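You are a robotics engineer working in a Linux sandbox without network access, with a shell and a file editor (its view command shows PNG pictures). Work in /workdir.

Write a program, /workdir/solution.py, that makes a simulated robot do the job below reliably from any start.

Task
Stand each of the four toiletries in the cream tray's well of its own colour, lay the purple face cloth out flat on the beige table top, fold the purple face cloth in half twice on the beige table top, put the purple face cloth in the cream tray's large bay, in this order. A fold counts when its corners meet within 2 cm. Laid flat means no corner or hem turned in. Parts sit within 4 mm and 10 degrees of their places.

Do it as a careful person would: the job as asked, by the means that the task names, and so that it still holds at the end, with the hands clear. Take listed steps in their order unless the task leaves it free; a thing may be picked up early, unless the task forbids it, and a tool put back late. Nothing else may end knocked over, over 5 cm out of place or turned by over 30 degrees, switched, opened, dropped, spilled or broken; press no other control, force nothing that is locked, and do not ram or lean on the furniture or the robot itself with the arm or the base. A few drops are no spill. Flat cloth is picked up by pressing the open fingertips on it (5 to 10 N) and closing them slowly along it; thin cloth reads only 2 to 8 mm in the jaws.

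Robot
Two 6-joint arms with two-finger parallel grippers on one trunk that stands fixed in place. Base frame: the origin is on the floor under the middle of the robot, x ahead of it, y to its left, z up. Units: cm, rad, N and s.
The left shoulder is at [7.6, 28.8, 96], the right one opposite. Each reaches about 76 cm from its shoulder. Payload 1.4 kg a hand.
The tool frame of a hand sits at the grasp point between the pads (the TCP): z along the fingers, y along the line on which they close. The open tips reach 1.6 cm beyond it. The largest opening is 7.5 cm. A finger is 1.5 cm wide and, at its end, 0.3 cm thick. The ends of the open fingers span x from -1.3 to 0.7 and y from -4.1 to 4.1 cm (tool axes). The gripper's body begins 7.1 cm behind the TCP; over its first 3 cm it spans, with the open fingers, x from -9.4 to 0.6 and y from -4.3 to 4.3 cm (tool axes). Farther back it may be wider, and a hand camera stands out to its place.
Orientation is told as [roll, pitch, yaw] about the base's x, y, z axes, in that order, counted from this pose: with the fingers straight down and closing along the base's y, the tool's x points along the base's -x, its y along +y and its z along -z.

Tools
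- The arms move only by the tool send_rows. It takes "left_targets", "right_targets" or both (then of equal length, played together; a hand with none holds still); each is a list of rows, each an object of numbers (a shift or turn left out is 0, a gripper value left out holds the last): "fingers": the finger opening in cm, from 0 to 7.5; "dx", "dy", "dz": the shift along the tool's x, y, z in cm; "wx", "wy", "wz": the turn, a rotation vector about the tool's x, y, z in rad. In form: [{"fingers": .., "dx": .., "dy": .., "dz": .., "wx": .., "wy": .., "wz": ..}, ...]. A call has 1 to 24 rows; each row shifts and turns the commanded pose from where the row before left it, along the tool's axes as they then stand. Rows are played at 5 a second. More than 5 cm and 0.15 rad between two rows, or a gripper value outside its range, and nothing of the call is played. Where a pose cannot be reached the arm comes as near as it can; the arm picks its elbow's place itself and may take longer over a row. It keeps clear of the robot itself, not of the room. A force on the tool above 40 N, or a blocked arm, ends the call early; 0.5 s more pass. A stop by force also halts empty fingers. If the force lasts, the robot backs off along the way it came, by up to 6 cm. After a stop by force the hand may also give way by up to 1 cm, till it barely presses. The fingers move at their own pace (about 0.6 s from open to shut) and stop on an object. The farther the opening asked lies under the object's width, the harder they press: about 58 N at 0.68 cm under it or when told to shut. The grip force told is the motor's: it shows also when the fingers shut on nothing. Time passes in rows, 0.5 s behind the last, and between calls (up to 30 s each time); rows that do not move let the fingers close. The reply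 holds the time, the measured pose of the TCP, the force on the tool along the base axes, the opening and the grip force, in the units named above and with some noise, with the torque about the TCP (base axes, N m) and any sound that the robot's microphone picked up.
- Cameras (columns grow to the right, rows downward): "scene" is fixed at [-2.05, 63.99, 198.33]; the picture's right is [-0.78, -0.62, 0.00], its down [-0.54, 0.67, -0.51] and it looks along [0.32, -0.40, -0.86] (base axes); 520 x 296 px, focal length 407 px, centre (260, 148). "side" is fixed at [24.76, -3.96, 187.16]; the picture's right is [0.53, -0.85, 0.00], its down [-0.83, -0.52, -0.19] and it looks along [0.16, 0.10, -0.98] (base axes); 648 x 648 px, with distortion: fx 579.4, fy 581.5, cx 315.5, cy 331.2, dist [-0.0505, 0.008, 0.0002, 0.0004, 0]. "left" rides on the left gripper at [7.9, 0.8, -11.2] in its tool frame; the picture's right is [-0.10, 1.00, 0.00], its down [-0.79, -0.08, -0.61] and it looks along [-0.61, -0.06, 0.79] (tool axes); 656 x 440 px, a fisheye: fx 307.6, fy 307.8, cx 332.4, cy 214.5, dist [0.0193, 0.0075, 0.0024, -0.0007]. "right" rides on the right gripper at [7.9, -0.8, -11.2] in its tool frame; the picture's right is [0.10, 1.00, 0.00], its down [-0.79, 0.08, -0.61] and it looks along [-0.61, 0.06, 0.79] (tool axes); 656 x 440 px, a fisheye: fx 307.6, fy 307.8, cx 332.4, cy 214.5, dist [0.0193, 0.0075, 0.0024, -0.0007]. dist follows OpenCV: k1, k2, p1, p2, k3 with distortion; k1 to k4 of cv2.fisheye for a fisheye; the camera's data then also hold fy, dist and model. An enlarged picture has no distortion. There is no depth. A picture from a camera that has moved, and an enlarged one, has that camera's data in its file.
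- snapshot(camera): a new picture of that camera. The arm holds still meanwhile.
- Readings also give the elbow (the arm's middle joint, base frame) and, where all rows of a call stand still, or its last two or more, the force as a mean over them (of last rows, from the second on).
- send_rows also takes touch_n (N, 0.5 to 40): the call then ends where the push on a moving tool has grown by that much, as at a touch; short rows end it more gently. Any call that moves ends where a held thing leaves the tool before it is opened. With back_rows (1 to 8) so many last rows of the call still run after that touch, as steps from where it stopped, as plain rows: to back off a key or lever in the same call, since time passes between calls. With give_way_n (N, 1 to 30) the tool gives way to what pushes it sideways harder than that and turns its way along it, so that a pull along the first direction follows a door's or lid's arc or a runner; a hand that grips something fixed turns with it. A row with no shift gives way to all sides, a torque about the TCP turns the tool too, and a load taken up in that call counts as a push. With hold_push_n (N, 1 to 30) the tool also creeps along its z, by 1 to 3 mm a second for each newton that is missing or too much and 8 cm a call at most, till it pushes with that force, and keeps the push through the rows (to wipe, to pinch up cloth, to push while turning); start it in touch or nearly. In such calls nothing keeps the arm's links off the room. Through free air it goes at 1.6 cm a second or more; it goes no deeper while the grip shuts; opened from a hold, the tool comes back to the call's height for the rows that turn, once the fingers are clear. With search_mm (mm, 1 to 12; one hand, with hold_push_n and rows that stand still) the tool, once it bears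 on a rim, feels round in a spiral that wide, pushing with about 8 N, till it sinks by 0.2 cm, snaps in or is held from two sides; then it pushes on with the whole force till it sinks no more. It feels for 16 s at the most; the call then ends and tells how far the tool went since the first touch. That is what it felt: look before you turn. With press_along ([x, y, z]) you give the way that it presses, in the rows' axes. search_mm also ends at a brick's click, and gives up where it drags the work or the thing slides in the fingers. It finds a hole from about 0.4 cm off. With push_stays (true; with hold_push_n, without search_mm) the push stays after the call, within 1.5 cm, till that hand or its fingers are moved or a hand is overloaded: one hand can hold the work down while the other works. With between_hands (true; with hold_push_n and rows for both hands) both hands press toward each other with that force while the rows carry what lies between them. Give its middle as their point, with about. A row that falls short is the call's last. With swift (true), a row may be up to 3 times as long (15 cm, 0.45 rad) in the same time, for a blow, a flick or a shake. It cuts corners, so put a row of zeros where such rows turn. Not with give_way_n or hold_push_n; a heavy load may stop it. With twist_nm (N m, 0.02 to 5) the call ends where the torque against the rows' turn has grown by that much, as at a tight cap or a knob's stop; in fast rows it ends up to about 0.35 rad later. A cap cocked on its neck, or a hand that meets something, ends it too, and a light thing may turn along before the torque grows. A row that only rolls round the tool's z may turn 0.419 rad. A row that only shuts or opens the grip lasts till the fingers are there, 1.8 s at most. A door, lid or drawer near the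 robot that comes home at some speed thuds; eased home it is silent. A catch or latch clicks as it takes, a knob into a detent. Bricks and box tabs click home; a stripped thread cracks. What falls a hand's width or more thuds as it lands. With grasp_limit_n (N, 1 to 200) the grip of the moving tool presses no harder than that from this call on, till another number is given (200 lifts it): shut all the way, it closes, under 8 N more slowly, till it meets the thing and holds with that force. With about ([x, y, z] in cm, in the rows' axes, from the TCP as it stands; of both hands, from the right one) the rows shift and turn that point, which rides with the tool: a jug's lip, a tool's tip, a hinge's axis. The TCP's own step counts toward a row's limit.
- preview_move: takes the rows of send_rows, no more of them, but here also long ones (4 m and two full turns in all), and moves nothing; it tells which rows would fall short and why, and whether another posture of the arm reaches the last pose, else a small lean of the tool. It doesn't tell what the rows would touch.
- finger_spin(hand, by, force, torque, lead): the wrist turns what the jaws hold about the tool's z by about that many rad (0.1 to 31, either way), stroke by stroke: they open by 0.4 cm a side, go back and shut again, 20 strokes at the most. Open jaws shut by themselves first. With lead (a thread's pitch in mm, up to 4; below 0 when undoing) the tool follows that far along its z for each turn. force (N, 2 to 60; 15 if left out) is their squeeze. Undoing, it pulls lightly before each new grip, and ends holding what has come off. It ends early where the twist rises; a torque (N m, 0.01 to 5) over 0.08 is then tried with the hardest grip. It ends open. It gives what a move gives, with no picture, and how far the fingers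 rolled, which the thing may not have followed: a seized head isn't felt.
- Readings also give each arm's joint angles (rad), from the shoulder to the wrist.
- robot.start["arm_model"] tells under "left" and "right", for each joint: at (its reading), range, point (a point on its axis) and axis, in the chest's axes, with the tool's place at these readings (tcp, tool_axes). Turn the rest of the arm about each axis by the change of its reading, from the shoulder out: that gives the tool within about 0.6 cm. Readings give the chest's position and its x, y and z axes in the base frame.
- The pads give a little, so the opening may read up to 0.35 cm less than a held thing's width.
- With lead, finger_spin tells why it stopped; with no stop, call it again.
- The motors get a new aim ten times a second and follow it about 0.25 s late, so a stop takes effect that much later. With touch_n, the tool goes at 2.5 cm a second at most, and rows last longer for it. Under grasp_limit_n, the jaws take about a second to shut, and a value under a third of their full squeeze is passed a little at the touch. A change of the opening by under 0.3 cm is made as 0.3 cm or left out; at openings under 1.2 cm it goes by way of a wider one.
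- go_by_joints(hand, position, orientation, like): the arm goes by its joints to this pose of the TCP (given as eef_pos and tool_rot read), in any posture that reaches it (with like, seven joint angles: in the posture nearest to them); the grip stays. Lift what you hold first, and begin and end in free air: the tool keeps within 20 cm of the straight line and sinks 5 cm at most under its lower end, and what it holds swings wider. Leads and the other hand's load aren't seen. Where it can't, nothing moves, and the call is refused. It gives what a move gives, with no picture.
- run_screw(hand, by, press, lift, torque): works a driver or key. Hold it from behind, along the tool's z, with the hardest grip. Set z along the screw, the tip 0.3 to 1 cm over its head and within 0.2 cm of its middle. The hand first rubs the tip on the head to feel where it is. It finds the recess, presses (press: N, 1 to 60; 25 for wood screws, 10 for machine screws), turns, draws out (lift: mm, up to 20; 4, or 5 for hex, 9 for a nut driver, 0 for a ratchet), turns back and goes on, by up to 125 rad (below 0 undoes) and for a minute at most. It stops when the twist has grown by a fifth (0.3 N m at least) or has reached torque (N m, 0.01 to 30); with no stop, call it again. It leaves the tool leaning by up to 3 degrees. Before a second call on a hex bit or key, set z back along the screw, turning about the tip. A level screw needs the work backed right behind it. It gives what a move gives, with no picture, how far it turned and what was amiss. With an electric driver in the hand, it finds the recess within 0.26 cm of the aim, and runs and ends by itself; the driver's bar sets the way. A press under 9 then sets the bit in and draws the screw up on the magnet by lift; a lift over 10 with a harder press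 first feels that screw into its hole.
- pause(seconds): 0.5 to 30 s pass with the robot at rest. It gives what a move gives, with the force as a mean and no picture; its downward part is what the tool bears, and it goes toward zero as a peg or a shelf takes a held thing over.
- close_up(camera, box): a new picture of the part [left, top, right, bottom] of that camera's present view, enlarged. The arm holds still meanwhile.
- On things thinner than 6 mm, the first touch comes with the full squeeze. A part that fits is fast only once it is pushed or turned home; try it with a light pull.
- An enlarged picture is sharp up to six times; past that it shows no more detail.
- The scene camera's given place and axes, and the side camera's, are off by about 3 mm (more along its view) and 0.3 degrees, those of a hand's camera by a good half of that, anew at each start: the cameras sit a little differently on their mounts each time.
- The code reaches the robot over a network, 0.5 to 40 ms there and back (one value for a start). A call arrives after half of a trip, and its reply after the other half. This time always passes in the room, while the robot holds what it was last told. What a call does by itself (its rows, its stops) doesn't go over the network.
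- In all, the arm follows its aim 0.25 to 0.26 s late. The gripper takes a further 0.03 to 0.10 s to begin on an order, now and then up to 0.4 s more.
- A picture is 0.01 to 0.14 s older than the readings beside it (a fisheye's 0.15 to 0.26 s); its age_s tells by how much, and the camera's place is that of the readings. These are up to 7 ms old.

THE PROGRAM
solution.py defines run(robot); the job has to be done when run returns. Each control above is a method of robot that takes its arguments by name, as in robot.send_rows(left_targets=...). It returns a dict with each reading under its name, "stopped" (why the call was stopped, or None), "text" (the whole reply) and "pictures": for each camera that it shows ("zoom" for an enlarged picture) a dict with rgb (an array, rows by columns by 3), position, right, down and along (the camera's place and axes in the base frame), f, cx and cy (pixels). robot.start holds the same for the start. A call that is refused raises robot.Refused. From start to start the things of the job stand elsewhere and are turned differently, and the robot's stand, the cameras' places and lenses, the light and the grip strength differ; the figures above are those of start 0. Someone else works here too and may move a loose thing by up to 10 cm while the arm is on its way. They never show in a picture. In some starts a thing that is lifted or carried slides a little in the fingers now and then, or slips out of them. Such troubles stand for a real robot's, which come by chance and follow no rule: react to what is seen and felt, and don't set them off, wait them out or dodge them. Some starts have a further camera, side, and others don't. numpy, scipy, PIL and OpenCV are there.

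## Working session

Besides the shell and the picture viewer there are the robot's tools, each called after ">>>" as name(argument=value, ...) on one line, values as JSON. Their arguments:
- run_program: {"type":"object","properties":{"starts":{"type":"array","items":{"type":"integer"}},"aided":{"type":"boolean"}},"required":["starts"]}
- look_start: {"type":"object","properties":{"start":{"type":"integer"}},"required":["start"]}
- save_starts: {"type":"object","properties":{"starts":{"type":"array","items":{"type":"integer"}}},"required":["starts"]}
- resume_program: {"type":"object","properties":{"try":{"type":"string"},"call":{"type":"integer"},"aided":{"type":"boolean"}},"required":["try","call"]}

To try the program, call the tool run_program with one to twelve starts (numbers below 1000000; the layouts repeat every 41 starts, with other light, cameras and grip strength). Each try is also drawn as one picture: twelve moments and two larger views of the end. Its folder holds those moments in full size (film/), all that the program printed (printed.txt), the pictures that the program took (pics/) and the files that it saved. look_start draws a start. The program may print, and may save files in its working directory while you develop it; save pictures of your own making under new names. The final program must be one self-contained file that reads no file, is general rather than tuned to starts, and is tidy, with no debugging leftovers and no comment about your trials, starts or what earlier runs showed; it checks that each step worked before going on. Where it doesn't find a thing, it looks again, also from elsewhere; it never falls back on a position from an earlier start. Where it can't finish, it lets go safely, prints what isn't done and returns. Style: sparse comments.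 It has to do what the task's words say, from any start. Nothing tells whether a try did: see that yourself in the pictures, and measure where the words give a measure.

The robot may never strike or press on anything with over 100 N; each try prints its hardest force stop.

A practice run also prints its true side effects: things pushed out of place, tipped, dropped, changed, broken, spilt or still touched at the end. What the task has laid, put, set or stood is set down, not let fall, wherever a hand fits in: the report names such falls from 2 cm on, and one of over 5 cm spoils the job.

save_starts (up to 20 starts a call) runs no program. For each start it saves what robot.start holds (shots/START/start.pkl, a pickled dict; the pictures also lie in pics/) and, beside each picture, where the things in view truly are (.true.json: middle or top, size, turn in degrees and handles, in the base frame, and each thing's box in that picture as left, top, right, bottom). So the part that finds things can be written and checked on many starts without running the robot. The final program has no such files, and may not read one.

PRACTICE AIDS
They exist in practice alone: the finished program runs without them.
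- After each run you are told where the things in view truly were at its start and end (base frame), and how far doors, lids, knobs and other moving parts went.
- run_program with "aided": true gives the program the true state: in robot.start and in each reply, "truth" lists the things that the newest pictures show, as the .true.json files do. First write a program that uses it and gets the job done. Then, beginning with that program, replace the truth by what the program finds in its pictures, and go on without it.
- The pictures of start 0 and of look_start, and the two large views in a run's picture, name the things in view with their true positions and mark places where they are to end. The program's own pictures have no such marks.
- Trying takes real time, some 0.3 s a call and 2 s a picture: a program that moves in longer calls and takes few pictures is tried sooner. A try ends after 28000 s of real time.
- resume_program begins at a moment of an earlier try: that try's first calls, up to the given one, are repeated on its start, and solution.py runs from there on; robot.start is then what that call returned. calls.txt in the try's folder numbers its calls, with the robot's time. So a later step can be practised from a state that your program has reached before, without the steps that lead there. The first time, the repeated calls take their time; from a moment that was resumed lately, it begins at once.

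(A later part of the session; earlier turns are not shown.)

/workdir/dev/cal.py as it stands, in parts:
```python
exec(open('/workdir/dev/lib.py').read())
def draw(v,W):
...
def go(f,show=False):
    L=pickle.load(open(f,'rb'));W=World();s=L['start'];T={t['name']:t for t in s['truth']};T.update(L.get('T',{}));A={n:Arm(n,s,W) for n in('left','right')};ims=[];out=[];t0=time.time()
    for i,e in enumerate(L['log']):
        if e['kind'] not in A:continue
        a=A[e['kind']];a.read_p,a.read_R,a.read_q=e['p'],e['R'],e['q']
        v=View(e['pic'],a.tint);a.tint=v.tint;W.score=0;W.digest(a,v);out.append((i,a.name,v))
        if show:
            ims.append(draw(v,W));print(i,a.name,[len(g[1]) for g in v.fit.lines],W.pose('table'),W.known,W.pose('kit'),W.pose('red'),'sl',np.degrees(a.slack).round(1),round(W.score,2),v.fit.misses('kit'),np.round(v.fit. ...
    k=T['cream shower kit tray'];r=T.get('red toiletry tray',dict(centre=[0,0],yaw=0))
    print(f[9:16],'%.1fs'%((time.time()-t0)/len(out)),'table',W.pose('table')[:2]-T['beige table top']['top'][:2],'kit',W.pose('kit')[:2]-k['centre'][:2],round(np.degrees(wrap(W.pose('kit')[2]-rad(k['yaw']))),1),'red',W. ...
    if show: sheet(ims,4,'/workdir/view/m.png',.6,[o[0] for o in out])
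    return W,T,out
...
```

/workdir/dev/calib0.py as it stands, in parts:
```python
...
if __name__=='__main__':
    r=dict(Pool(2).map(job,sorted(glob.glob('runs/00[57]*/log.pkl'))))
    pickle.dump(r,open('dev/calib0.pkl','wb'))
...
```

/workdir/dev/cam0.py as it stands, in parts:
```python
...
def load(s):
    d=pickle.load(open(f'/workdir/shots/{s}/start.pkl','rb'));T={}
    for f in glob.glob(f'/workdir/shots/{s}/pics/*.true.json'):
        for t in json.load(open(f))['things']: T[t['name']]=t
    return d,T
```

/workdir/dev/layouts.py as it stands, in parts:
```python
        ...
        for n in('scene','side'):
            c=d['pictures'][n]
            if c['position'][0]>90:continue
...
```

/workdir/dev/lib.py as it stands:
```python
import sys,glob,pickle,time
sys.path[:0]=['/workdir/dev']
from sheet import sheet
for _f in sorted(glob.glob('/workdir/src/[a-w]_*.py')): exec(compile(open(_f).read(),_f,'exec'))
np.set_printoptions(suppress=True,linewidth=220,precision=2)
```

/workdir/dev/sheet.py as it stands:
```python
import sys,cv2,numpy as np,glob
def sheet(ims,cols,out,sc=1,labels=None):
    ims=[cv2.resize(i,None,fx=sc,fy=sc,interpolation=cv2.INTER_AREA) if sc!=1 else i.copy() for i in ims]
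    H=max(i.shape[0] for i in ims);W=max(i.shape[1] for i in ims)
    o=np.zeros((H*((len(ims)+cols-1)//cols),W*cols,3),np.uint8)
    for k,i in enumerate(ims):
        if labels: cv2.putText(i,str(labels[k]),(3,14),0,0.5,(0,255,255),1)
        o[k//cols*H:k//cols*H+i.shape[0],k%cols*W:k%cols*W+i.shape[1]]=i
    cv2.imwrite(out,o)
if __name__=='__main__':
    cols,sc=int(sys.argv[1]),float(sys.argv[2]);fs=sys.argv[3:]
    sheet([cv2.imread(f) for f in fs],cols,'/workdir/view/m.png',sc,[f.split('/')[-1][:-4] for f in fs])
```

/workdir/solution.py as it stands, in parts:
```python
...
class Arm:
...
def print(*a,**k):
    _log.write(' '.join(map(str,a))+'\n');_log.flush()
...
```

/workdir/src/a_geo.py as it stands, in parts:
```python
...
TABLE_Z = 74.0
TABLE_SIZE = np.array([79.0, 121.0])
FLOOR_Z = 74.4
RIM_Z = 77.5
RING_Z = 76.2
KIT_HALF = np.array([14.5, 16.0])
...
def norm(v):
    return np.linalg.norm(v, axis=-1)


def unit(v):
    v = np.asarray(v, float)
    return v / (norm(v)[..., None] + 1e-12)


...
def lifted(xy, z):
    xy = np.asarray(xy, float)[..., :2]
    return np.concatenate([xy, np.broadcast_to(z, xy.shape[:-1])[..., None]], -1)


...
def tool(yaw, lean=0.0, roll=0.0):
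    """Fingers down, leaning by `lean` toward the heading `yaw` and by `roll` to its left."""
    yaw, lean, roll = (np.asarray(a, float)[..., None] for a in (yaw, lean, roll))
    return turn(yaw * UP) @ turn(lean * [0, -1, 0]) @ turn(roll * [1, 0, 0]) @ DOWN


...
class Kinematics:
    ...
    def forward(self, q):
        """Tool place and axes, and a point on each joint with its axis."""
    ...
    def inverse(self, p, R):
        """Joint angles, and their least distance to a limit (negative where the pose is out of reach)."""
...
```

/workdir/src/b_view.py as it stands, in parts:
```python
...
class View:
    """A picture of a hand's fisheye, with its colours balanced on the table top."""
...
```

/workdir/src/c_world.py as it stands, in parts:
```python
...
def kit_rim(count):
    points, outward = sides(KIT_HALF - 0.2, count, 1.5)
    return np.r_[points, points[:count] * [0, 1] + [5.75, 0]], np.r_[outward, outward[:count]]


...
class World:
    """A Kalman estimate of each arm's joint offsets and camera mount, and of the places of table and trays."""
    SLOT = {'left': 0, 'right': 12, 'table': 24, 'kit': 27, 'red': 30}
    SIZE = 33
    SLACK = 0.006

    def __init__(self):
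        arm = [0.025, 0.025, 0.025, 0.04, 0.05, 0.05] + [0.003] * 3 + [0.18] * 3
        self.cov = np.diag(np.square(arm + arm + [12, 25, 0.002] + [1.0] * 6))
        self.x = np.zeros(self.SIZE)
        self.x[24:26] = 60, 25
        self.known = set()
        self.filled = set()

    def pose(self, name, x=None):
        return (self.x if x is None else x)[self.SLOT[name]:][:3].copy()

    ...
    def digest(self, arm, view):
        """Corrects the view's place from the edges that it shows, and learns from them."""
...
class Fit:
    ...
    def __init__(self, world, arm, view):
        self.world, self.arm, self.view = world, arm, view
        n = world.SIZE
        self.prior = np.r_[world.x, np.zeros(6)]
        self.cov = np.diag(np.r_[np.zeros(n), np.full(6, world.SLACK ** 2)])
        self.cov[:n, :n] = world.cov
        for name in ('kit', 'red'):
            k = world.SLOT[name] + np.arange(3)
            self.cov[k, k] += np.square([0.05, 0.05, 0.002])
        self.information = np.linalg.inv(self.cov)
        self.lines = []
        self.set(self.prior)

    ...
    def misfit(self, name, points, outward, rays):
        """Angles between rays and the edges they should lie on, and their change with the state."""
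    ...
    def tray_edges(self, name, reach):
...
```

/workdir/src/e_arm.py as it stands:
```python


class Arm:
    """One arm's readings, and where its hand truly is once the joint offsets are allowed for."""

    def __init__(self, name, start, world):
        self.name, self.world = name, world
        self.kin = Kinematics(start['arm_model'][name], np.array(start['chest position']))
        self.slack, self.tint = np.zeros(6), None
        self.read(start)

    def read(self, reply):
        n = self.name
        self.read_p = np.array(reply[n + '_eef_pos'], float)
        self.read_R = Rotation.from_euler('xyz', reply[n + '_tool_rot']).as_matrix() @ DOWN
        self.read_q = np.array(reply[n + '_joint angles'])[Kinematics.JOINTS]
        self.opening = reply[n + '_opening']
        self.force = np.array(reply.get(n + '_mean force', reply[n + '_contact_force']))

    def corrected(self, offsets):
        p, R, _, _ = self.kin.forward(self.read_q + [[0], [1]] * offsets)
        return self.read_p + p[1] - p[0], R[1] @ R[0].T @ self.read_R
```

```bash
cd /workdir; cat > dev/glob0.py <<'E'
exec(open('/workdir/dev/lib.py').read())
out=[]
for f in sorted(glob.glob('runs/00[57]*/log.pkl')):
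    L=pickle.load(open(f,'rb'));W=World();s=L['start'];T={t['name']:t for t in s['truth']};T.update(L.get('T',{}));A={n:Arm(n,s,W) for n in('left','right')}
    k=T['cream shower kit tray'];r=T.get('red toiletry tray')
    W.put('table',[*T['beige table top']['top'][:2],0],(.01,.01,1e-4));W.put('kit',[*k['centre'][:2],rad(k['yaw'])],(.03,.03,.005))
    if r: W.put('red',[*r['centre'][:2],rad(r['yaw'])],(.03,.03,.005))
    W.search=lambda *a:None;W.SLACK=.012
    truth=W.x[24:].copy();V=[]
    for rep in range(2):
      for i,e in enumerate(L['log']):
        if e['kind'] not in A:continue
        a=A[e['kind']];a.read_p,a.read_R,a.read_q=e['p'],e['R'],e['q']
        v=View(e['pic'],a.tint);a.tint=v.tint
        if rep==0: W.digest(a,v);W.x[24:]=truth;continue
        W.digest(a,v);F=v.fit;G=[]
        for g in F.lines+F.tray_edges('kit',3)+F.tray_edges('red',3):
            if len(g[1]):
                rr,J=F.misfit(*g);ok=abs(rr)<1.6;G.append((g[0],g[1][ok],g[2][ok],g[3][ok]))
        V.append(dict(arm=a.name,p=e['p'],R=e['R'],q=e['q'],G=G,x=F.x.copy(),ro=v.read_origin,ra=v.read_axes));W.x[24:]=truth
    out.append(dict(f=f,V=V,truth=truth,start={k:v for k,v in s.items() if k not in('pictures',)}))
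pickle.dump(out,open('dev/glob0.pkl','wb'))
E
python3 dev/glob0.py; cat > dev/glob1.py <<'E'
exec(open('/workdir/dev/lib.py').read())
D=pickle.load(open('dev/glob0.pkl','rb'))
def torque(k,q):
    p,Rt,P,A=k.forward(q)
    M=[(2,P[1]*.5+P[2]*.5,1.0),(3,P[2]*.5+P[3]*.5,1.0),(4,P[3]*.5+P[4]*.5,.4),(5,P[5],.4),(6,p+Rt@[-2.5,0,-10],.7)]
    return np.array([sum(np.cross(c-P[j],[0,0,-9.8*m])@A[j]/100 for n,c,m in M if j<n) for j in range(6)])
class V0: pass
names=['cu','cv','f','tx-','tx+','ty','red','rimz','ringz','kx','ky']+['k%d'%j for j in range(1,6)]+['b%d'%j for j in range(1,6)]
NG=len(names);blocks=[]
for d in D:
    W=World();W.x[24:]=d['truth'];A={n:Arm(n,d['start'],W) for n in('left','right')};rows=[]
    for e in d['V']:
        a=A[e['arm']];a.read_p,a.read_R,a.read_q=e['p'],e['R'],e['q'];v=V0();v.read_origin=e['ro'];v.read_axes=e['ra'];v.focal=np.array([307.,307])
        F=Fit(W,a,v);F.set(e['x']);tau=torque(a.kin,e['q']);x0=e['x'].copy();x0[24:33]-=d['truth'];R=[];JJ=[]
        for n,P,O,ray in e['G']:
            if not len(P):continue
            r,J=F.misfit(n,P,O,ray);Jg=np.zeros((len(r),NG))
            def dd(P2=P,ray2=ray): return F.misfit(n,P2,O,ray2)[0]-r
            th=np.arccos(ray[:,2]);aa=unit(ray[:,:2])*th[:,None]
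            def mk(b): t=norm(b);return np.c_[unit(b)*np.sin(t)[:,None],np.cos(t)]
            Jg[:,0]=dd(ray2=mk(aa+[1/307,0]));Jg[:,1]=dd(ray2=mk(aa+[0,1/307]));Jg[:,2]=dd(ray2=mk(aa*1.001))*10
            g=dd(P+lifted(O,0)*.1)*10;z=dd(P+[0,0,.1])*10
            if n=='table': Jg[:,3]=g*(O[:,0]<0);Jg[:,4]=g*(O[:,0]>0);Jg[:,5]=g*(O[:,0]==0)
            if n=='red':Jg[:,6]=g
            if n=='kit':
                rim=P[:,2]>77;Jg[:,7]=z*rim;Jg[:,8]=z*~rim;Jg[:,9]=g*rim*(abs(P[:,0])>14);Jg[:,10]=g*rim*(abs(P[:,1])>15.5)
            Jg[:,11:16]=J[:,-5:]*tau[1:]*np.pi/180;Jg[:,16:21]=J[:,-5:]*np.tanh(tau[1:]/.05)*np.pi/180
            R.append(r-J@x0);JJ.append(np.c_[Jg,J])
        if R: rows.append((np.concatenate(R),np.concatenate(JJ)))
    blocks.append(rows)
def solve(use,slack):
    P0=np.diag(World().cov).copy();P0[24:]=np.square([.02,.02,1e-4,.03,.03,.005,.03,.03,.005]);Hg=np.diag([1e-2 if n in use else 1e8 for n in names]);gg=np.zeros(NG);cost=0;ld=0
    for rows in blocks:
        H=np.zeros((NG+33,NG+33));H[NG:,NG:]=np.diag(1/P0);g=np.zeros(NG+33)
        for r,J in rows:
            Js=J[:,-6:];Jo=J[:,:-6];S=Js@np.diag(np.square(slack))@Js.T+np.eye(len(r))*1.0;Si=np.linalg.inv(S);H+=Jo.T@Si@Jo;g+=Jo.T@Si@r;cost+=r@Si@r;ld+=np.linalg.slogdet(S)[1]
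        K=np.linalg.solve(H[NG:,NG:],np.c_[H[NG:,:NG],g[NG:]]);Hg+=H[:NG,:NG]-H[:NG,NG:]@K[:,:-1];gg+=g[:NG]-H[:NG,NG:]@K[:,-1];cost-=g[NG:]@K[:,-1];ld+=np.linalg.slogdet(H[NG:,NG:])[1]
    x=-np.linalg.solve(Hg,gg);cost+=gg@x;sd=np.sqrt(np.diag(np.linalg.inv(Hg)))
    print(round(cost+ld),' '.join('%s=%.2f(%.2f)'%(n,a,b) for n,a,b in zip(names,x,sd) if n in use))
if __name__=='__main__':
  s=np.full(6,.006)
  solve([],s);solve(names[:3],s);solve(names[3:11],s);solve(names[:11],s);solve(names[:16],s);solve(names,s)
  for j in range(6):
    for v in (.002,.012):
        t=s.copy();t[j]=v;print(j,v,end=' ');solve(names[:11] if 0 else names,t) if 0 else None
  print()
E
python3 dev/glob1.py
```

```text
17002 
16087 cu=0.38(0.29) cv=-1.59(0.15) f=-0.54(0.02)
12592 tx-=0.50(0.01) tx+=0.34(0.07) ty=0.50(0.02) red=-0.02(0.01) rimz=-0.11(0.01) ringz=-0.07(0.01) kx=0.06(0.00) ky=0.10(0.00)
12588 cu=-0.35(0.29) cv=-0.17(0.19) f=-0.05(0.03) tx-=0.50(0.01) tx+=0.35(0.07) ty=0.49(0.02) red=-0.02(0.01) rimz=-0.10(0.02) ringz=-0.05(0.02) kx=0.06(0.00) ky=0.10(0.00)
12571 cu=-0.46(0.30) cv=-0.28(0.20) f=-0.06(0.03) tx-=0.50(0.01) tx+=0.34(0.07) ty=0.49(0.02) red=-0.02(0.01) rimz=-0.09(0.02) ringz=-0.05(0.02) kx=0.06(0.00) ky=0.10(0.00) k1=0.02(0.01) k2=0.05(0.06) k3=0.29(0.16) k4=1.07(0.36) k5=0.12(2.23)
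12564 cu=-0.41(0.30) cv=-0.31(0.20) f=-0.07(0.03) tx-=0.50(0.01) tx+=0.35(0.07) ty=0.49(0.02) red=-0.02(0.01) rimz=-0.09(0.02) ringz=-0.05(0.02) kx=0.07(0.00) ky=0.10(0.00) k1=0.03(0.01) k2=0.49(0.21) k3=-0.11(0.31) k4=1.46(1.02) k5=1.38(9.89) b1=-0.27(0.31) b2=-2.33(1.07) b3=0.07(0.08) b4=-0.04(0.11) b5=-0.07(0.62)
0 0.002 0 0.012 1 0.002 1 0.012 2 0.002 2 0.012 3 0.002 3 0.012 4 0.002 4 0.012 5 0.002 5 0.012 
```

```bash
cd /workdir; sed -i 's/TABLE_SIZE = np.array(\[79.0, 121.0\])/TABLE_SIZE = np.array([80.0, 122.0])/; s/RIM_Z = 77.5/RIM_Z = 77.4/; s/RING_Z = 76.2/RING_Z = 76.15/' src/a_geo.py; sed -i 's/sides(KIT_HALF - 0.2, count, 1.5)/sides(KIT_HALF - 0.12, count, 1.5)/' src/c_world.py; python3 dev/cal.py; python3 dev/glob0.py; python3 - <<'E'
s=open('dev/glob1.py').read()
s=s[:s.index("if __name__")]+'''
s=np.full(6,.006)
solve([],s);solve(names[:11],s);solve(names[:16],s)
for j in range(6):
    for v in (.002,.004,.009):
        t=s.copy();t[j]=v;print(j,v,end=' ');solve([],t)
'''
open('dev/glob1.py','w').write(s)
E
python3 dev/glob1.py
```

```text
start1/ 0.3s table [ 0.03 -0.35] kit [ 0.1  -0.19] 0.1 red [-0.04 -0.26] 0.2 L [-0.2 -0.2  0.5 -0.3 -1.2 -0.3] R [ 0.8  0.3  0.1 -0.3  2.1 -2.3]
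start12 0.3s table [-0.53 -0.22] kit [-0.54 -0.2 ] -0.0 red [-1.29 -0.2 ] 1.4 L [-0.6  0.3  0.4  1.5 -2.5 -1.7] R [ 1.5  0.  -0.5 -1.   2.1 -3.8]
start14 0.3s table [-0.16 -0.16] kit [-0.16  0.03] -0.6 red [-0.4  -0.12] -0.2 L [ 0.6 -0.2  0.4 -0.6  1.  -2.3] R [-0.2  0.8 -0.1  1.9  1.6 -0.3]
start17 0.3s table [-1.31  0.19] kit [-1.35  0.17] -0.1 red [-1.33  0.01] -0.1 L [-0.  -0.2  0.9  2.4  0.4 -1.3] R [ 1.2 -1.3  1.3 -0.4  0.2  0.6]
start2/ 0.3s table [0.48 0.1 ] kit [0.58 0.27] -0.2 red [ 0.4  -0.14] 0.3 L [ 0.5 -0.  -0.1 -0.6  1.9 -0.6] R [ 1.7 -1.2  0.9 -3.7  1.6 -1.5]
start21 0.3s table [-0.53  0.35] kit [-0.45  0.24] -0.2 red [-0.62  0.3 ] -0.4 L [ 0.2 -0.4  0.8  0.7  0.9 -4. ] R [-0.3  0.2 -0.2  2.5  0.8  2.3]
start27 0.4s table [-0.93 -0.24] kit [-0.89 -0.21] -0.2 red [-0.82 -0.25] 0.1 L [ 0.1 -0.2  0.2  2.6  1.2  4.6] R [ 1.  -1.7  1.3  0.3  1.3  1.7]
start28 0.3s table [ 0.36 -0.03] kit [0.46 0.04] -0.1 red [0.33 0.01] -0.2 L [-0.  -0.4 -0.2 -0.9 -0.4  1.1] R [-0.2  0.4 -0.7  0.9  0.4  3. ]
start33 0.3s table [ 0.44 -0.13] kit [ 0.45 -0.12] -0.1 red [ 0.35 -0.52] 0.1 L [-0.6  0.5 -0.3 -1.1 -2.   2. ] R [-1.2  0.1 -0.1  0.  -0.2  2. ]
start39 0.3s table [-1.11  0.11] kit [-1.13  0.05] 0.2 red [-1.41 -0.03] -0.8 L [ 0.1 -0.   0.5  2.6  1.6  2.3] R [ 0.3  0.3 -0.1 -0.3  0.4  1.1]
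start40 0.4s table [-0.47 -0.23] kit [-0.48  0.19] -0.3 red [-0.47 -0.27] -0.3 L [-0.3 -0.4  0.6  0.5 -1.5 -3.8] R [ 0.1  0.4 -0.4  3.1  1.5  0.4]
start7/ 0.3s table [-0.88  0.42] kit [-0.82  0.37] 0.2 red [-0.79 -0.01] 0.3 L [ 0.3  0.4 -0.3  2.7  1.1 -2.3] R [ 1.1 -1.5  2.  -2.  -0.2  1.4]
13076 
12981 cu=-0.40(0.29) cv=-0.26(0.19) f=-0.05(0.03) tx-=0.03(0.01) tx+=-0.09(0.07) ty=0.02(0.02) red=-0.01(0.01) rimz=-0.00(0.02) ringz=-0.00(0.02) kx=-0.01(0.00) ky=0.03(0.00)
12962 cu=-0.52(0.29) cv=-0.37(0.20) f=-0.06(0.03) tx-=0.03(0.01) tx+=-0.10(0.07) ty=0.02(0.02) red=-0.01(0.01) rimz=0.00(0.02) ringz=0.00(0.02) kx=-0.00(0.00) ky=0.03(0.00) k1=0.02(0.01) k2=0.07(0.06) k3=0.31(0.16) k4=1.08(0.36) k5=0.38(2.23)
0 0.002 13372 
0 0.004 13124 
0 0.009 13105 
1 0.002 13066 
1 0.004 13049 
1 0.009 13140 
2 0.002 13061 
2 0.004 13058 
2 0.009 13125 
3 0.002 13033 
3 0.004 13040 
3 0.009 13147 
4 0.002 13339 
4 0.004 13112 
4 0.009 13106 
5 0.002 13182 
5 0.004 13075 
5 0.009 13131 
```

```bash
cd /workdir; cat > dev/t.py <<'E'
exec(open('/workdir/dev/lib.py').read())
D=pickle.load(open('dev/glob0.pkl','rb'));O=[]
for d in D:
    x=d['V'][-1]['x']
    for n,k in(('left',0),('right',12)):
        if sum(e['arm']==n for e in d['V'])<4: continue
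        kin=Kinematics(d['start']['arm_model'][n],np.array(d['start']['chest position']));O.append(x[k:k+6]);
        if n=='left':KL=kin
O=np.array(O);print(len(O),'mean',np.degrees(O.mean(0)),'sd',np.degrees(O.std(0)));print(np.corrcoef(O.T))
for r in (22,30,40,50,58):
  for z,lean in((76,0),(76,30),(96,0),(96,40),(106,70)):
    q,m=KL.inverse([6+r,30,z],tool(0,rad(lean)))
    if m<0:continue
    p=KL.forward(q+O)[0]-KL.forward(q)[0];print(r,z,lean,p.mean(0),p.std(0))
E
python3 dev/t.py
```

```text
28 mean [ 0.2  -0.01  0.08  0.32  0.52 -0.06] sd [0.75 0.92 0.93 1.7  1.26 2.19]
[[ 1.   -0.53  0.47 -0.49  0.68 -0.29]
 [-0.53  1.   -0.94  0.86 -0.18 -0.13]
 [ 0.47 -0.94  1.   -0.87  0.14  0.08]
 [-0.49  0.86 -0.87  1.   -0.02  0.04]
 [ 0.68 -0.18  0.14 -0.02  1.    0.03]
 [-0.29 -0.13  0.08  0.04  0.03  1.  ]]
22 76 0 [-0.19  0.08  0.03] [0.45 0.26 0.11]
22 76 30 [-0.2   0.08 -0.06] [0.41 0.26 0.29]
22 96 0 [-0.17  0.08  0.01] [0.4  0.26 0.19]
22 96 40 [-0.15  0.08 -0.11] [0.39 0.26 0.23]
22 106 70 [-0.08  0.08 -0.17] [0.23 0.26 0.38]
30 76 0 [-0.19  0.05  0.02] [0.47 0.28 0.17]
30 76 30 [-0.2   0.05 -0.06] [0.42 0.28 0.37]
30 96 0 [-0.17  0.05  0.01] [0.41 0.28 0.15]
30 96 40 [-0.16  0.05 -0.1 ] [0.35 0.28 0.29]
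30 106 70 [-0.09  0.05 -0.17] [0.18 0.28 0.44]
40 76 0 [-0.18  0.01  0.02] [0.51 0.35 0.26]
40 76 30 [-0.19  0.01 -0.06] [0.44 0.35 0.47]
40 96 0 [-0.16  0.01  0.02] [0.46 0.35 0.23]
40 96 40 [-0.16  0.02 -0.1 ] [0.34 0.34 0.42]
40 106 70 [-0.11  0.02 -0.17] [0.2  0.34 0.55]
50 76 30 [-0.19 -0.02 -0.06] [0.47 0.44 0.56]
50 96 40 [-0.16 -0.02 -0.1 ] [0.35 0.44 0.55]
50 106 70 [-0.11 -0.02 -0.17] [0.21 0.44 0.69]
58 76 30 [-0.18 -0.05 -0.07] [0.54 0.53 0.64]
58 96 40 [-0.16 -0.05 -0.1 ] [0.4  0.53 0.67]
58 106 70 [-0.11 -0.05 -0.17] [0.19 0.53 0.8 ]
```

```bash
cd /workdir; python3 - <<'E'
s=open('src/c_world.py').read()
s=s.replace("""    def __init__(self):
        arm = [0.025, 0.025, 0.025, 0.04, 0.05, 0.05] + [0.003] * 3 + [0.18] * 3
""","""    def __init__(self):
        arm = [0.03, 0.04, 0.04, 0.05, 0.05, 0.05] + [0.003] * 3 + [0.18] * 3
""")
s=s.replace("""    def pose(self, name, x=None):""","""    def enter(self, name, kin):
        \"\"\"Narrows an arm's offsets to those that leave its grasp point within some millimetres.\"\"\"
        p, _, points, axes = kin.forward(kin.at)
        J, k = np.cross(axes, p - points) / [0.5, 0.35, 0.3], slice(self.SLOT[name], self.SLOT[name] + 6)
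        self.cov[k, k] = np.linalg.inv(np.linalg.inv(self.cov[k, k]) + J @ J.T)

    def pose(self, name, x=None):""")
s=s.replace("SLACK = 0.006","SLACK = np.array([0.006, 0.004, 0.004, 0.004, 0.006, 0.005])").replace("np.full(6, world.SLACK ** 2)","world.SLACK ** 2")
open('src/c_world.py','w').write(s)
s=open('src/e_arm.py').read()
s=s.replace("        self.read(start)\n","        world.enter(name, self.kin)\n        self.read(start)\n")
open('src/e_arm.py','w').write(s)
E
python3 dev/cal.py; python3 dev/cal.py 12 | tail -8
```

```text
start1/ 0.4s table [ 0.   -0.27] kit [ 0.09 -0.12] 0.2 red [-0.03 -0.19] 0.2 L [-0.4 -0.1  0.4 -0.2 -1.1 -0.3] R [ 1.1  0.4 -0.1 -0.2  2.1 -2.1]
start12 0.4s table [-0.03 -0.5 ] kit [-0.34 -0.52] -0.5 red [-1.76 -0.64] -0.2 L [ 0.1  0.3  0.4  1.5 -2.5 -1.4] R [ 1.8 -1.3  1.6 -0.1  0.9 -2.8]
start14 0.3s table [-0.14 -0.1 ] kit [-0.14  0.09] -0.6 red [-0.38 -0.05] -0.2 L [ 0.6 -0.1  0.4 -0.6  1.  -2.4] R [-0.1  0.8 -0.3  2.   1.5 -0.1]
start17 0.4s table [-1.19  0.14] kit [-1.23  0.14] -0.1 red [-1.22 -0.08] -0.1 L [ 0.1  0.   0.6  2.5  0.4 -1.2] R [ 1.  -1.2  1.3 -0.5  0.3  0.5]
start2/ 0.4s table [0.46 0.05] kit [0.53 0.2 ] -0.2 red [ 0.38 -0.2 ] 0.3 L [ 0.6 -0.2  0.1 -0.7  1.9 -0.4] R [ 1.6 -1.7  1.7 -3.9  1.6 -1.5]
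start21 0.4s table [-0.46  0.37] kit [-0.39  0.3 ] -0.2 red [-0.53  0.31] -0.3 L [ 0.3 -0.2  0.6  0.8  0.9 -3.9] R [-0.3  0.8 -0.8  2.6  0.9  2.2]
start27 0.5s table [-0.78 -0.31] kit [-0.74 -0.22] -0.2 red [-0.7  -0.34] 0.1 L [ 0.2  0.1 -0.1  2.6  1.2  4.7] R [ 0.8 -1.7  1.5 -0.1  1.3  1.5]
start28 0.5s table [ 0.36 -0.02] kit [0.47 0.08] -0.1 red [0.33 0.03] -0.2 L [-0.1 -0.4  0.1 -1.1 -0.4  1. ] R [-0.2  0.5 -0.7  0.8  0.3  2.9]
start33 0.4s table [ 0.44 -0.24] kit [ 0.46 -0.13] -0.1 red [ 0.34 -0.59] 0.1 L [-0.7  0.5 -0.3 -1.  -2.1  2. ] R [-1.1  0.3 -0.3  0.2 -0.1  2.1]
start39 0.3s table [-0.93  0.01] kit [-0.97  0.07] 0.3 red [-0.81 -0.02] -0.7 L [0.1 0.2 0.2 2.6 1.6 2.5] R [0.5 0.  0.4 0.1 0.2 1.6]
start40 0.3s table [-0.42  0.04] kit [-0.44  0.38] -0.1 red [-0.24 -0.07] -0.1 L [-0.5 -0.3  0.6  0.4 -1.5 -3.8] R [ 0.2  1.  -1.   3.2  1.5  0.3]
start7/ 0.3s table [-0.82  0.31] kit [-0.78  0.27] 0.1 red [-0.79 -0.09] 0.3 L [ 0.5  0.4 -0.3  2.6  1.1 -2.2] R [ 0.8 -1.8  2.4 -2.  -0.3  1.3]
13 right [42] [54.69 32.96  0.  ] {'red', 'kit'} [37.94 51.78  0.16] [ 27.46 -15.41  -0.08] sl [-0.5 -0.  -0.   0.   0.4  0.2] 0 False [0.5 6. ]
14 left [39, 26, 16] [54.68 32.93  0.  ] {'red', 'kit'} [37.96 51.76  0.16] [ 27.46 -15.43  -0.08] sl [-0.   0.  -0.  -0.  -0.1 -0. ] 0 False [  0.91 122.  ]
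15 right [] [54.67 32.85  0.  ] {'red', 'kit'} [37.9  51.69  0.15] [ 27.69 -15.55  -0.08] sl [-0.7 -0.2 -0.2 -0.2  0.3  0.1] 0 False [ 0.62 26.  ]
16 right [23] [54.69 32.84  0.  ] {'red', 'kit'} [37.91 51.68  0.15] [ 27.8  -15.61  -0.08] sl [ 0.3  0.   0.   0.1 -0.1 -0.2] 0 False [0. 0.]
17 left [16] [54.67 32.48  0.  ] {'red', 'kit'} [37.88 51.35  0.15] [ 28.11 -15.97  -0.07] sl [ 0.1  0.2  0.4  0.4  0.3 -0.1] 0.84 True [ 0.3 40. ]
18 left [46] [54.49 32.6   0.  ] {'red', 'kit'} [37.58 51.45  0.15] [ 28.38 -15.82  -0.07] sl [ 0.5  0.   0.1  0.2  0.7 -0.7] 0 False [ 0.65 20.  ]
19 left [] [54.47 32.5   0.  ] {'red', 'kit'} [37.56 51.38  0.15] [ 28.44 -15.94  -0.07] sl [-0.   0.3  0.3  0.2  0.3 -0.1] 0 False [0. 0.]
start12 0.6s table [-0.03 -0.5 ] kit [-0.34 -0.52] -0.5 red [-1.76 -0.64] -0.2 L [ 0.1  0.3  0.4  1.5 -2.5 -1.4] R [ 1.8 -1.3  1.6 -0.1  0.9 -2.8]
```

```bash
cd /workdir; python3 - <<'E'
s=open('dev/glob1.py').read()
s=s[:s.index("s=np.full(6,.006)")]+'''
for d,rows in zip(D,blocks):
    W=World();A={n:Arm(n,d['start'],W) for n in('left','right')};W.cov[27:,27:]*=100
    H=np.linalg.inv(W.cov);g=np.zeros(33)
    for r,J in rows:
        Js=J[:,-6:];Jo=J[:,NG:-6];S=Js@np.diag(np.square(W.SLACK))@Js.T+np.eye(len(r))*1.7;Si=np.linalg.inv(S);H+=Jo.T@Si@Jo;g+=Jo.T@Si@r
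    x=-np.linalg.solve(H,g);sd=np.sqrt(np.diag(np.linalg.inv(H)));print(d['f'][9:16],x[24:26],x[27:29],x[30:32],sd[24:26],np.degrees(x[:6]).round(1),np.degrees(d['V'][-1]['x'][:6]).round(1),d['V'][-1]['x'][9:12])
'''
open('dev/glob2.py','w').write(s)
E
python3 dev/glob2.py
```

```text
start4/ [-0.09  0.04] [-0.11  0.07] [-0.09 -0.12] [0.13 0.19] [-0.8  0.5 -0.4  0.5 -1.5  0.9] [-0.6  0.8 -0.8  0.6 -1.5  1. ] [-0.15  0.02 -0.02]
start6/ [-0.14 -0.07] [-0.12  0.13] [-0.34 -0.17] [0.17 0.24] [ 0.7  0.3 -0.3  0.2  1.6 -2.2] [ 0.7  0.6 -0.5  0.1  1.7 -2.1] [-0.17 -0.01  0.02]
start1/ [ 0.03 -0.32] [ 0.15 -0.19] [-0.05 -0.27] [0.12 0.14] [-0.3 -0.   0.3 -0.3 -1.1 -0.3] [-0.3 -0.   0.2 -0.2 -1.1 -0.4] [ 0.    0.01 -0.  ]
start12 [-0.59 -0.1 ] [-0.63 -0.02] [-0.04 -0.09] [0.16 0.16] [-1.3  0.4  0.1  1.5 -2.2 -2.2] [-0.8  0.8 -0.2  1.3 -2.3 -1.9] [-0.35  0.02  0.08]
start14 [-0.14 -0.19] [-0.06 -0.09] [-0.42 -0.14] [0.1  0.15] [ 0.8 -0.1  0.5 -0.8  1.  -2.4] [ 0.5 -0.2  0.3 -0.5  1.1 -2.2] [-0.    0.1  -0.03]
start17 [-1.29 -0.01] [-1.3   0.05] [-1.28 -0.14] [0.14 0.16] [ 0.1 -0.2  0.8  2.5  0.3 -1.2] [ 0.4  0.8 -0.4  2.5  0.4 -1. ] [-0.71  0.13 -0.  ]
start2/ [ 0.6  -0.01] [0.65 0.12] [ 0.59 -0.14] [0.12 0.15] [ 0.6 -0.1  0.  -0.7  1.9 -0.4] [ 0.7 -0.6  0.5 -0.6  1.9 -0.4] [ 0.24 -0.1  -0.06]
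start21 [-0.59  0.27] [-0.5   0.21] [-0.6   0.28] [0.15 0.17] [ 0.3 -0.5  0.8  0.7  0.9 -3.9] [ 0.4 -0.1  0.5  0.5  1.  -3.6] [-0.15 -0.   -0.  ]
start27 [-0.94 -0.37] [-0.85 -0.26] [-0.83 -0.32] [0.15 0.17] [ 0.2 -0.2  0.2  2.5  1.2  4.7] [-0.   0.8 -1.1  2.8  1.3  4.4] [-0.35  0.13  0.04]
start28 [ 0.32 -0.03] [ 0.48 -0.13] [0.1  0.09] [0.1  0.16] [ 0.  -0.2 -0.2 -1.  -0.3  1. ] [ 0.  -0.7  0.1 -0.8 -0.4  1.3] [ 0.41  0.13 -0.18]
start33 [ 0.47 -0.4 ] [ 0.51 -0.38] [ 0.29 -0.43] [0.12 0.15] [-0.7  0.6 -0.5 -0.9 -2.1  1.8] [-0.9  0.2 -0.  -1.  -2.1  1.7] [0.32 0.12 0.04]
start39 [-0.93 -0.09] [-0.96 -0.01] [-0.71 -0.1 ] [0.15 0.16] [0.1 0.1 0.2 2.6 1.5 2.5] [ 0.4  0.9 -0.7  2.8  1.5  2.6] [-0.43 -0.04  0.06]
start40 [-0.44 -0.21] [-0.46  0.06] [-0.48 -0.23] [0.11 0.16] [-0.2 -0.3  0.8  0.2 -1.5 -3.7] [-0.3 -0.1  0.   0.7 -1.4 -3.7] [-0.15  0.02 -0.08]
start7/ [-0.79  0.12] [-0.75  0.22] [-0.74 -0.04] [0.13 0.16] [ 0.5  0.3 -0.2  2.6  1.  -2.2] [ 0.4  1.  -1.2  2.8  1.1 -2.3] [-0.45 -0.03  0.  ]
```

```bash
cd /workdir; python3 - <<'E'
s=open('dev/glob1.py').read()
s=s[:s.index("blocks=[]")]+'''blocks=[]
for d in D:
  for arm in('left','right'):
    W=World();W.x[24:]=d['truth'];a=Arm(arm,d['start'],W);rows=[];k=W.SLOT[arm]
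    for e in d['V']:
        if e['arm']!=arm:continue
        a.read_p,a.read_R,a.read_q=e['p'],e['R'],e['q'];v=V0();v.read_origin=e['ro'];v.read_axes=e['ra'];v.focal=np.array([307.,307])
        F=Fit(W,a,v);F.set(e['x']);x0=e['x'].copy();x0[24:33]-=d['truth'];R=[];JJ=[]
        p,Rt,P,Ax=a.kin.forward(e['q']);M=F.motion.copy();o=v.origin
        ex=np.zeros((6,19));ex[3:,:3]=np.eye(3);ex[3:,3:6]=Rt;ex[:3,6:9]=Rt;ex[3:,6:9]=np.cross(Rt.T,o-p).T
        ex[3:,9]=unit(P[2]-P[1]);ex[3:,10]=unit(P[3]-P[2]);ex[:3,11:13]=np.eye(3)[:,:2];ex[3:,11:13]=np.cross(np.eye(3)[:2],o-P[0]).T
        ex[:3,13:19]=Ax.T;ex[3:,13:19]=np.cross(Ax,o-p).T
        for n,PP,O,ray in e['G']:
            if not len(PP):continue
            F.motion=M;r,J=F.misfit(n,PP,O,ray);F.motion=np.c_[ex,np.zeros((6,20))];J2=F.misfit(n,PP,O,ray)[1][:,:19]
            R.append(r-J@x0);JJ.append(np.c_[J[:,k:k+12],J[:,24:33],J2,J[:,-6:]])
        if R: rows.append((np.concatenate(R),np.concatenate(JJ)))
    H=0;g=0;c=0
    for r,J in rows:
        Js=J[:,-6:];Jo=J[:,:-6];S=Js@np.diag(np.square(W.SLACK))@Js.T+np.eye(len(r))*1.0;Si=np.linalg.inv(S);H=H+Jo.T@Si@Jo;g=g+Jo.T@Si@r;c+=r@Si@r
    blocks.append((H,g,c,d['f'][9:16]+arm[0]))
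def ev(tag,joints=[.02,.02,.02,.03,.03,.04],base=0,toolt=0,toolr=0,link=0,tilt=0,jt=0,show=False):
    sd=np.r_[joints,[.003]*3,[.18]*3,.02,.02,1e-4,.03,.03,.005,.03,.03,.005,[base]*3,[toolt]*3,[toolr]*3,[link]*2,[tilt]*2,np.ones(6)*jt]+1e-7;t=0
    for H,g,c,n in blocks:
        A=H*sd*sd[:,None]+np.eye(len(sd));x=np.linalg.solve(A,g*sd);t+=c-(g*sd)@x+np.linalg.slogdet(A)[1];x=-x*sd
        if show:print(n,np.degrees(x[:6]).round(1),x[9:12],'|',x[21:27],np.degrees(x[27:30]).round(1),x[30:32],np.degrees(x[34:]).round(1))
    print(tag,round(t))
ev('plain');ev('base',base=.7);ev('toolt',toolt=.7);ev('toolr',toolr=.04);ev('link',link=.7);ev('tilt',tilt=.01);ev('jt',jt=.03)
ev('toolr small j',joints=[.007]*6,toolr=.04);ev('jt small j',joints=[.007]*6,jt=.03);ev('all',base=.7,toolt=.7,toolr=.04,jt=.03)
'''
open('dev/glob2.py','w').write(s)
E
python3 dev/glob2.py
```

```text
plain 5474
base 4931
toolt 5477
toolr 5588
link 5407
tilt 5349
jt 5383
toolr small j 5763
jt small j 5345
all 5270
```

```bash
cd /workdir; python3 - <<'E'
s=open('dev/glob2.py').read()
s=s[:s.index("ev('plain')")]+'''
ev('base',base=.7,show=True)
def ev2(tag,joints,b,r,z,lean):
    t=0
    for H,g,c,n in blocks:
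        kin=KIN[n[-1]];q,m=kin.inverse([6+r,kin.base[1],z],tool(0,rad(lean)));p,_,P,Ax=kin.forward(q)
        sd=np.r_[joints,[.003]*3,[.18]*3,.02,.02,1e-4,.03,.03,.005,.03,.03,.005,b,np.zeros(16)]+1e-7
        Lm=np.diag(sd);Lm[21:24,:6]=-np.cross(Ax,p-P).T*sd[:6]
        A=Lm.T@H@Lm+np.eye(len(sd));gg=Lm.T@g;x=np.linalg.solve(A,gg);t+=c-gg@x+np.linalg.slogdet(A)[1]
    print(tag,joints,b,r,z,lean,round(t))
KIN={n[0]:Kinematics(D[0]['start']['arm_model'][n],np.array(D[0]['start']['chest position'])) for n in('left','right')}
for j in ([.02,.02,.02,.03,.03,.04],[.006,.006,.006,.035,.03,.045],[.01,.01,.01,.035,.03,.045],[.003,.003,.003,.035,.03,.045]):
  for b in (.1,.2,.4):
    ev2('',j,[b]*3,30,85,0)
for r,z,l in((27,96,0),(40,85,0),(30,76,0),(40,85,15)): ev2('',[.006,.006,.006,.035,.03,.045],[.2]*3,r,z,l)
'''
open('dev/glob3.py','w').write(s)
E
python3 dev/glob3.py | cut -c1-100
```

```text
start4/l [-0.7  0.4  0.   0.3 -1.5  0.9] [-0.14  0.04  0.02] | [ 0.25 -0.05  0.12 -0.    0.    0.  ]
start4/r [ 0.2 -0.6 -0.1 -1.1  1.6  3.1] [ 0.26  0.09 -0.08] | [-0.83  0.13 -0.2   0.    0.   -0.  ]
start6/l [ 0.4  0.1 -0.1  0.2  1.6 -2.4] [-0.17  0.    0.07] | [ 0.2  -0.32 -0.12 -0.   -0.    0.  ]
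start6/r [-0.6  0.4  0.1  1.  -0.7 -2.9] [ 0.08  0.01 -0.16] | [ 0.39  0.19  0.1   0.    0.   -0.  ]
start1/l [-0.4 -0.2  0.5 -0.3 -1.1 -0.3] [-0.08 -0.11 -0.02] | [-0.05  0.13 -0.03 -0.   -0.   -0.  ]
start1/r [ 1.  -0.2  0.1  0.1  2.1 -2.1] [ 0.04  0.1  -0.  ] | [ 0.34  0.4  -0.32  0.    0.    0.  ]
start12l [-0.9  0.1  0.2  1.7 -2.2 -2.1] [-0.11 -0.09  0.06] | [ 0.7   0.19 -0.21 -0.   -0.    0.  ]
start12r [ 0.5  0.2 -0.7 -1.2  2.  -4.6] [ 0.26  0.18 -0.04] | [-0.9   0.52 -0.04  0.    0.   -0.  ]
start14l [ 0.3  0.1  0.3 -0.8  1.  -2.5] [-0.13  0.12 -0.05] | [-0.26 -0.13  0.12 -0.    0.   -0.  ]
start14r [0.5 0.  0.7 2.  1.7 0.3] [0.06 0.05 0.03] | [ 1.03  0.02 -0.01  0.    0.    0.  ] [ 0.  0.
start17l [ 0.  -0.6  1.2  2.5  0.3 -1.3] [0.04 0.02 0.01] | [ 1.55  0.06 -0.1   0.    0.   -0.  ] [-
start17r [ 0.4  0.2 -0.5 -0.6  1.  -0.1] [ 0.02  0.03 -0.03] | [-0.43  0.09  0.12  0.    0.   -0.  ]
start2/l [ 0.5 -0.1 -0.  -0.6  2.  -0.6] [ 0.08 -0.13 -0.13] | [-0.43 -0.16 -0.12  0.   -0.   -0.  ]
start2/r [ 0.8 -0.7 -0.8 -2.6  1.7 -2.3] [0.1  0.11 0.1 ] | [-1.25  0.26 -0.49  0.    0.    0.  ] [ 
start21l [ 0.2 -0.5  0.2  1.4  0.9 -3.9] [0.16 0.09 0.02] | [ 0.56 -0.23 -0.36  0.    0.    0.  ] [ 
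start21r [-0.1  0.3  0.2  2.1  0.9  2.5] [ 0.02  0.13 -0.09] | [ 0.78 -0.34  0.25  0.    0.   -0.  ]
start27l [ 0.3 -0.3  0.7  2.3  1.2  4.7] [0.1  0.01 0.  ] | [ 1.02  0.37  0.14  0.   -0.   -0.  ] [-
start27r [ 0.4 -1.1  0.2  0.2  1.3  1.3] [ 0.06  0.11 -0.04] | [-0.    0.06 -0.13  0.    0.   -0.  ]
start28l [-0.2  0.1  0.1 -1.6 -0.5  1. ] [ 0.05 -0.03 -0.2 ] | [-0.76  0.08  0.32  0.   -0.   -0.  ]
start28r [ 0.2 -0.3  0.5  0.7  0.4  3.3] [ 0.06  0.11 -0.03] | [ 0.54 -0.27  0.13  0.    0.   -0.  ]
start33l [-0.7  0.6 -1.  -0.5 -2.1  1.9] [-0.03 -0.13  0.03] | [-0.58  0.41 -0.28 -0.   -0.    0.  ]
start33r [-0.5  0.2 -0.2  0.4 -0.1  2.7] [ 0.21  0.26 -0.  ] | [ 0.14 -0.12 -0.03  0.    0.   -0.  ]
start39l [ 0.1 -0.1  0.7  2.3  1.6  2.4] [0.08 0.01 0.02] | [ 1.08  0.    0.13  0.    0.   -0.  ] [-
start39r [-0.2 -0.1  0.1 -0.1  0.6  0.7] [ 0.04  0.02 -0.01] | [-0.09  0.4  -0.25  0.    0.   -0.  ]
start40l [-0.4 -0.2  1.  -0.  -1.4 -3.8] [ 0.   -0.1  -0.23] | [ 0.3  -0.16  0.17  0.   -0.   -0.  ]
start40r [0.7 0.  0.6 2.9 1.5 1. ] [ 0.09  0.13 -0.05] | [ 1.22 -0.08  0.24  0.    0.   -0.  ] [-0. 
start7/l [ 0.5  0.2  0.6  1.8  1.1 -2.3] [ 0.01  0.03 -0.07] | [ 0.91 -0.07  0.39  0.    0.   -0.  ]
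start7/r [-0.1 -0.4 -0.1 -1.   0.1  0.4] [ 0.06  0.1  -0.02] | [-0.65  0.05 -0.47  0.    0.   -0.  ]
base 4931
 [0.02, 0.02, 0.02, 0.03, 0.03, 0.04] [0.1, 0.1, 0.1] 30 85 0 4736
 [0.02, 0.02, 0.02, 0.03, 0.03, 0.04] [0.2, 0.2, 0.2] 30 85 0 4756
 [0.02, 0.02, 0.02, 0.03, 0.03, 0.04] [0.4, 0.4, 0.4] 30 85 0 4814
 [0.006, 0.006, 0.006, 0.035, 0.03, 0.045] [0.1, 0.1, 0.1] 30 85 0 4660
 [0.006, 0.006, 0.006, 0.035, 0.03, 0.045] [0.2, 0.2, 0.2] 30 85 0 4683
 [0.006, 0.006, 0.006, 0.035, 0.03, 0.045] [0.4, 0.4, 0.4] 30 85 0 4748
 [0.01, 0.01, 0.01, 0.035, 0.03, 0.045] [0.1, 0.1, 0.1] 30 85 0 4674
 [0.01, 0.01, 0.01, 0.035, 0.03, 0.045] [0.2, 0.2, 0.2] 30 85 0 4697
 [0.01, 0.01, 0.01, 0.035, 0.03, 0.045] [0.4, 0.4, 0.4] 30 85 0 4761
 [0.003, 0.003, 0.003, 0.035, 0.03, 0.045] [0.1, 0.1, 0.1] 30 85 0 4680
 [0.003, 0.003, 0.003, 0.035, 0.03, 0.045] [0.2, 0.2, 0.2] 30 85 0 4698
 [0.003, 0.003, 0.003, 0.035, 0.03, 0.045] [0.4, 0.4, 0.4] 30 85 0 4761
 [0.006, 0.006, 0.006, 0.035, 0.03, 0.045] [0.2, 0.2, 0.2] 27 96 0 4683
 [0.006, 0.006, 0.006, 0.035, 0.03, 0.045] [0.2, 0.2, 0.2] 40 85 0 4682
 [0.006, 0.006, 0.006, 0.035, 0.03, 0.045] [0.2, 0.2, 0.2] 30 76 0 4687
 [0.006, 0.006, 0.006, 0.035, 0.03, 0.045] [0.2, 0.2, 0.2] 40 85 15 4694
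```

```bash
cd /workdir; python3 - <<'E'
s=open('dev/glob3.py').read()
s=s[:s.index("for j in ([.02")].replace("ev('base',base=.7,show=True)","").replace("q,m=kin.inverse([6+r,kin.base[1],z],tool(0,rad(lean)))","q,m=kin.inverse([6+r,kin.base[1]*YS,z],tool(0,rad(lean)))")+'''
j=[.006,.006,.006,.035,.03,.045]
for YS in (1,.6,.3):
  for r,z,l in((27,96,0),(27,96,-10),(35,96,0),(35,85,0),(20,90,0)): ev2(YS,j,[.03]*3,r,z,l)
YS=1
for b in (.01,.05,.1):ev2(YS,j,[b]*3,27,96,0)
'''
open('dev/glob3.py','w').write(s)
E
python3 dev/glob3.py | cut -c1-100
```

```text
1 [0.006, 0.006, 0.006, 0.035, 0.03, 0.045] [0.03, 0.03, 0.03] 27 96 0 4663
1 [0.006, 0.006, 0.006, 0.035, 0.03, 0.045] [0.03, 0.03, 0.03] 27 96 -10 4687
1 [0.006, 0.006, 0.006, 0.035, 0.03, 0.045] [0.03, 0.03, 0.03] 35 96 0 4654
1 [0.006, 0.006, 0.006, 0.035, 0.03, 0.045] [0.03, 0.03, 0.03] 35 85 0 4654
1 [0.006, 0.006, 0.006, 0.035, 0.03, 0.045] [0.03, 0.03, 0.03] 20 90 0 4678
0.6 [0.006, 0.006, 0.006, 0.035, 0.03, 0.045] [0.03, 0.03, 0.03] 27 96 0 4835
0.6 [0.006, 0.006, 0.006, 0.035, 0.03, 0.045] [0.03, 0.03, 0.03] 27 96 -10 4826
0.6 [0.006, 0.006, 0.006, 0.035, 0.03, 0.045] [0.03, 0.03, 0.03] 35 96 0 4757
0.6 [0.006, 0.006, 0.006, 0.035, 0.03, 0.045] [0.03, 0.03, 0.03] 35 85 0 4761
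0.6 [0.006, 0.006, 0.006, 0.035, 0.03, 0.045] [0.03, 0.03, 0.03] 20 90 0 4950
0.3 [0.006, 0.006, 0.006, 0.035, 0.03, 0.045] [0.03, 0.03, 0.03] 27 96 0 5022
0.3 [0.006, 0.006, 0.006, 0.035, 0.03, 0.045] [0.03, 0.03, 0.03] 27 96 -10 4983
0.3 [0.006, 0.006, 0.006, 0.035, 0.03, 0.045] [0.03, 0.03, 0.03] 35 96 0 4883
0.3 [0.006, 0.006, 0.006, 0.035, 0.03, 0.045] [0.03, 0.03, 0.03] 35 85 0 4894
0.3 [0.006, 0.006, 0.006, 0.035, 0.03, 0.045] [0.03, 0.03, 0.03] 20 90 0 5199
1 [0.006, 0.006, 0.006, 0.035, 0.03, 0.045] [0.01, 0.01, 0.01] 27 96 0 4664
1 [0.006, 0.006, 0.006, 0.035, 0.03, 0.045] [0.05, 0.05, 0.05] 27 96 0 4661
1 [0.006, 0.006, 0.006, 0.035, 0.03, 0.045] [0.1, 0.1, 0.1] 27 96 0 4662
```

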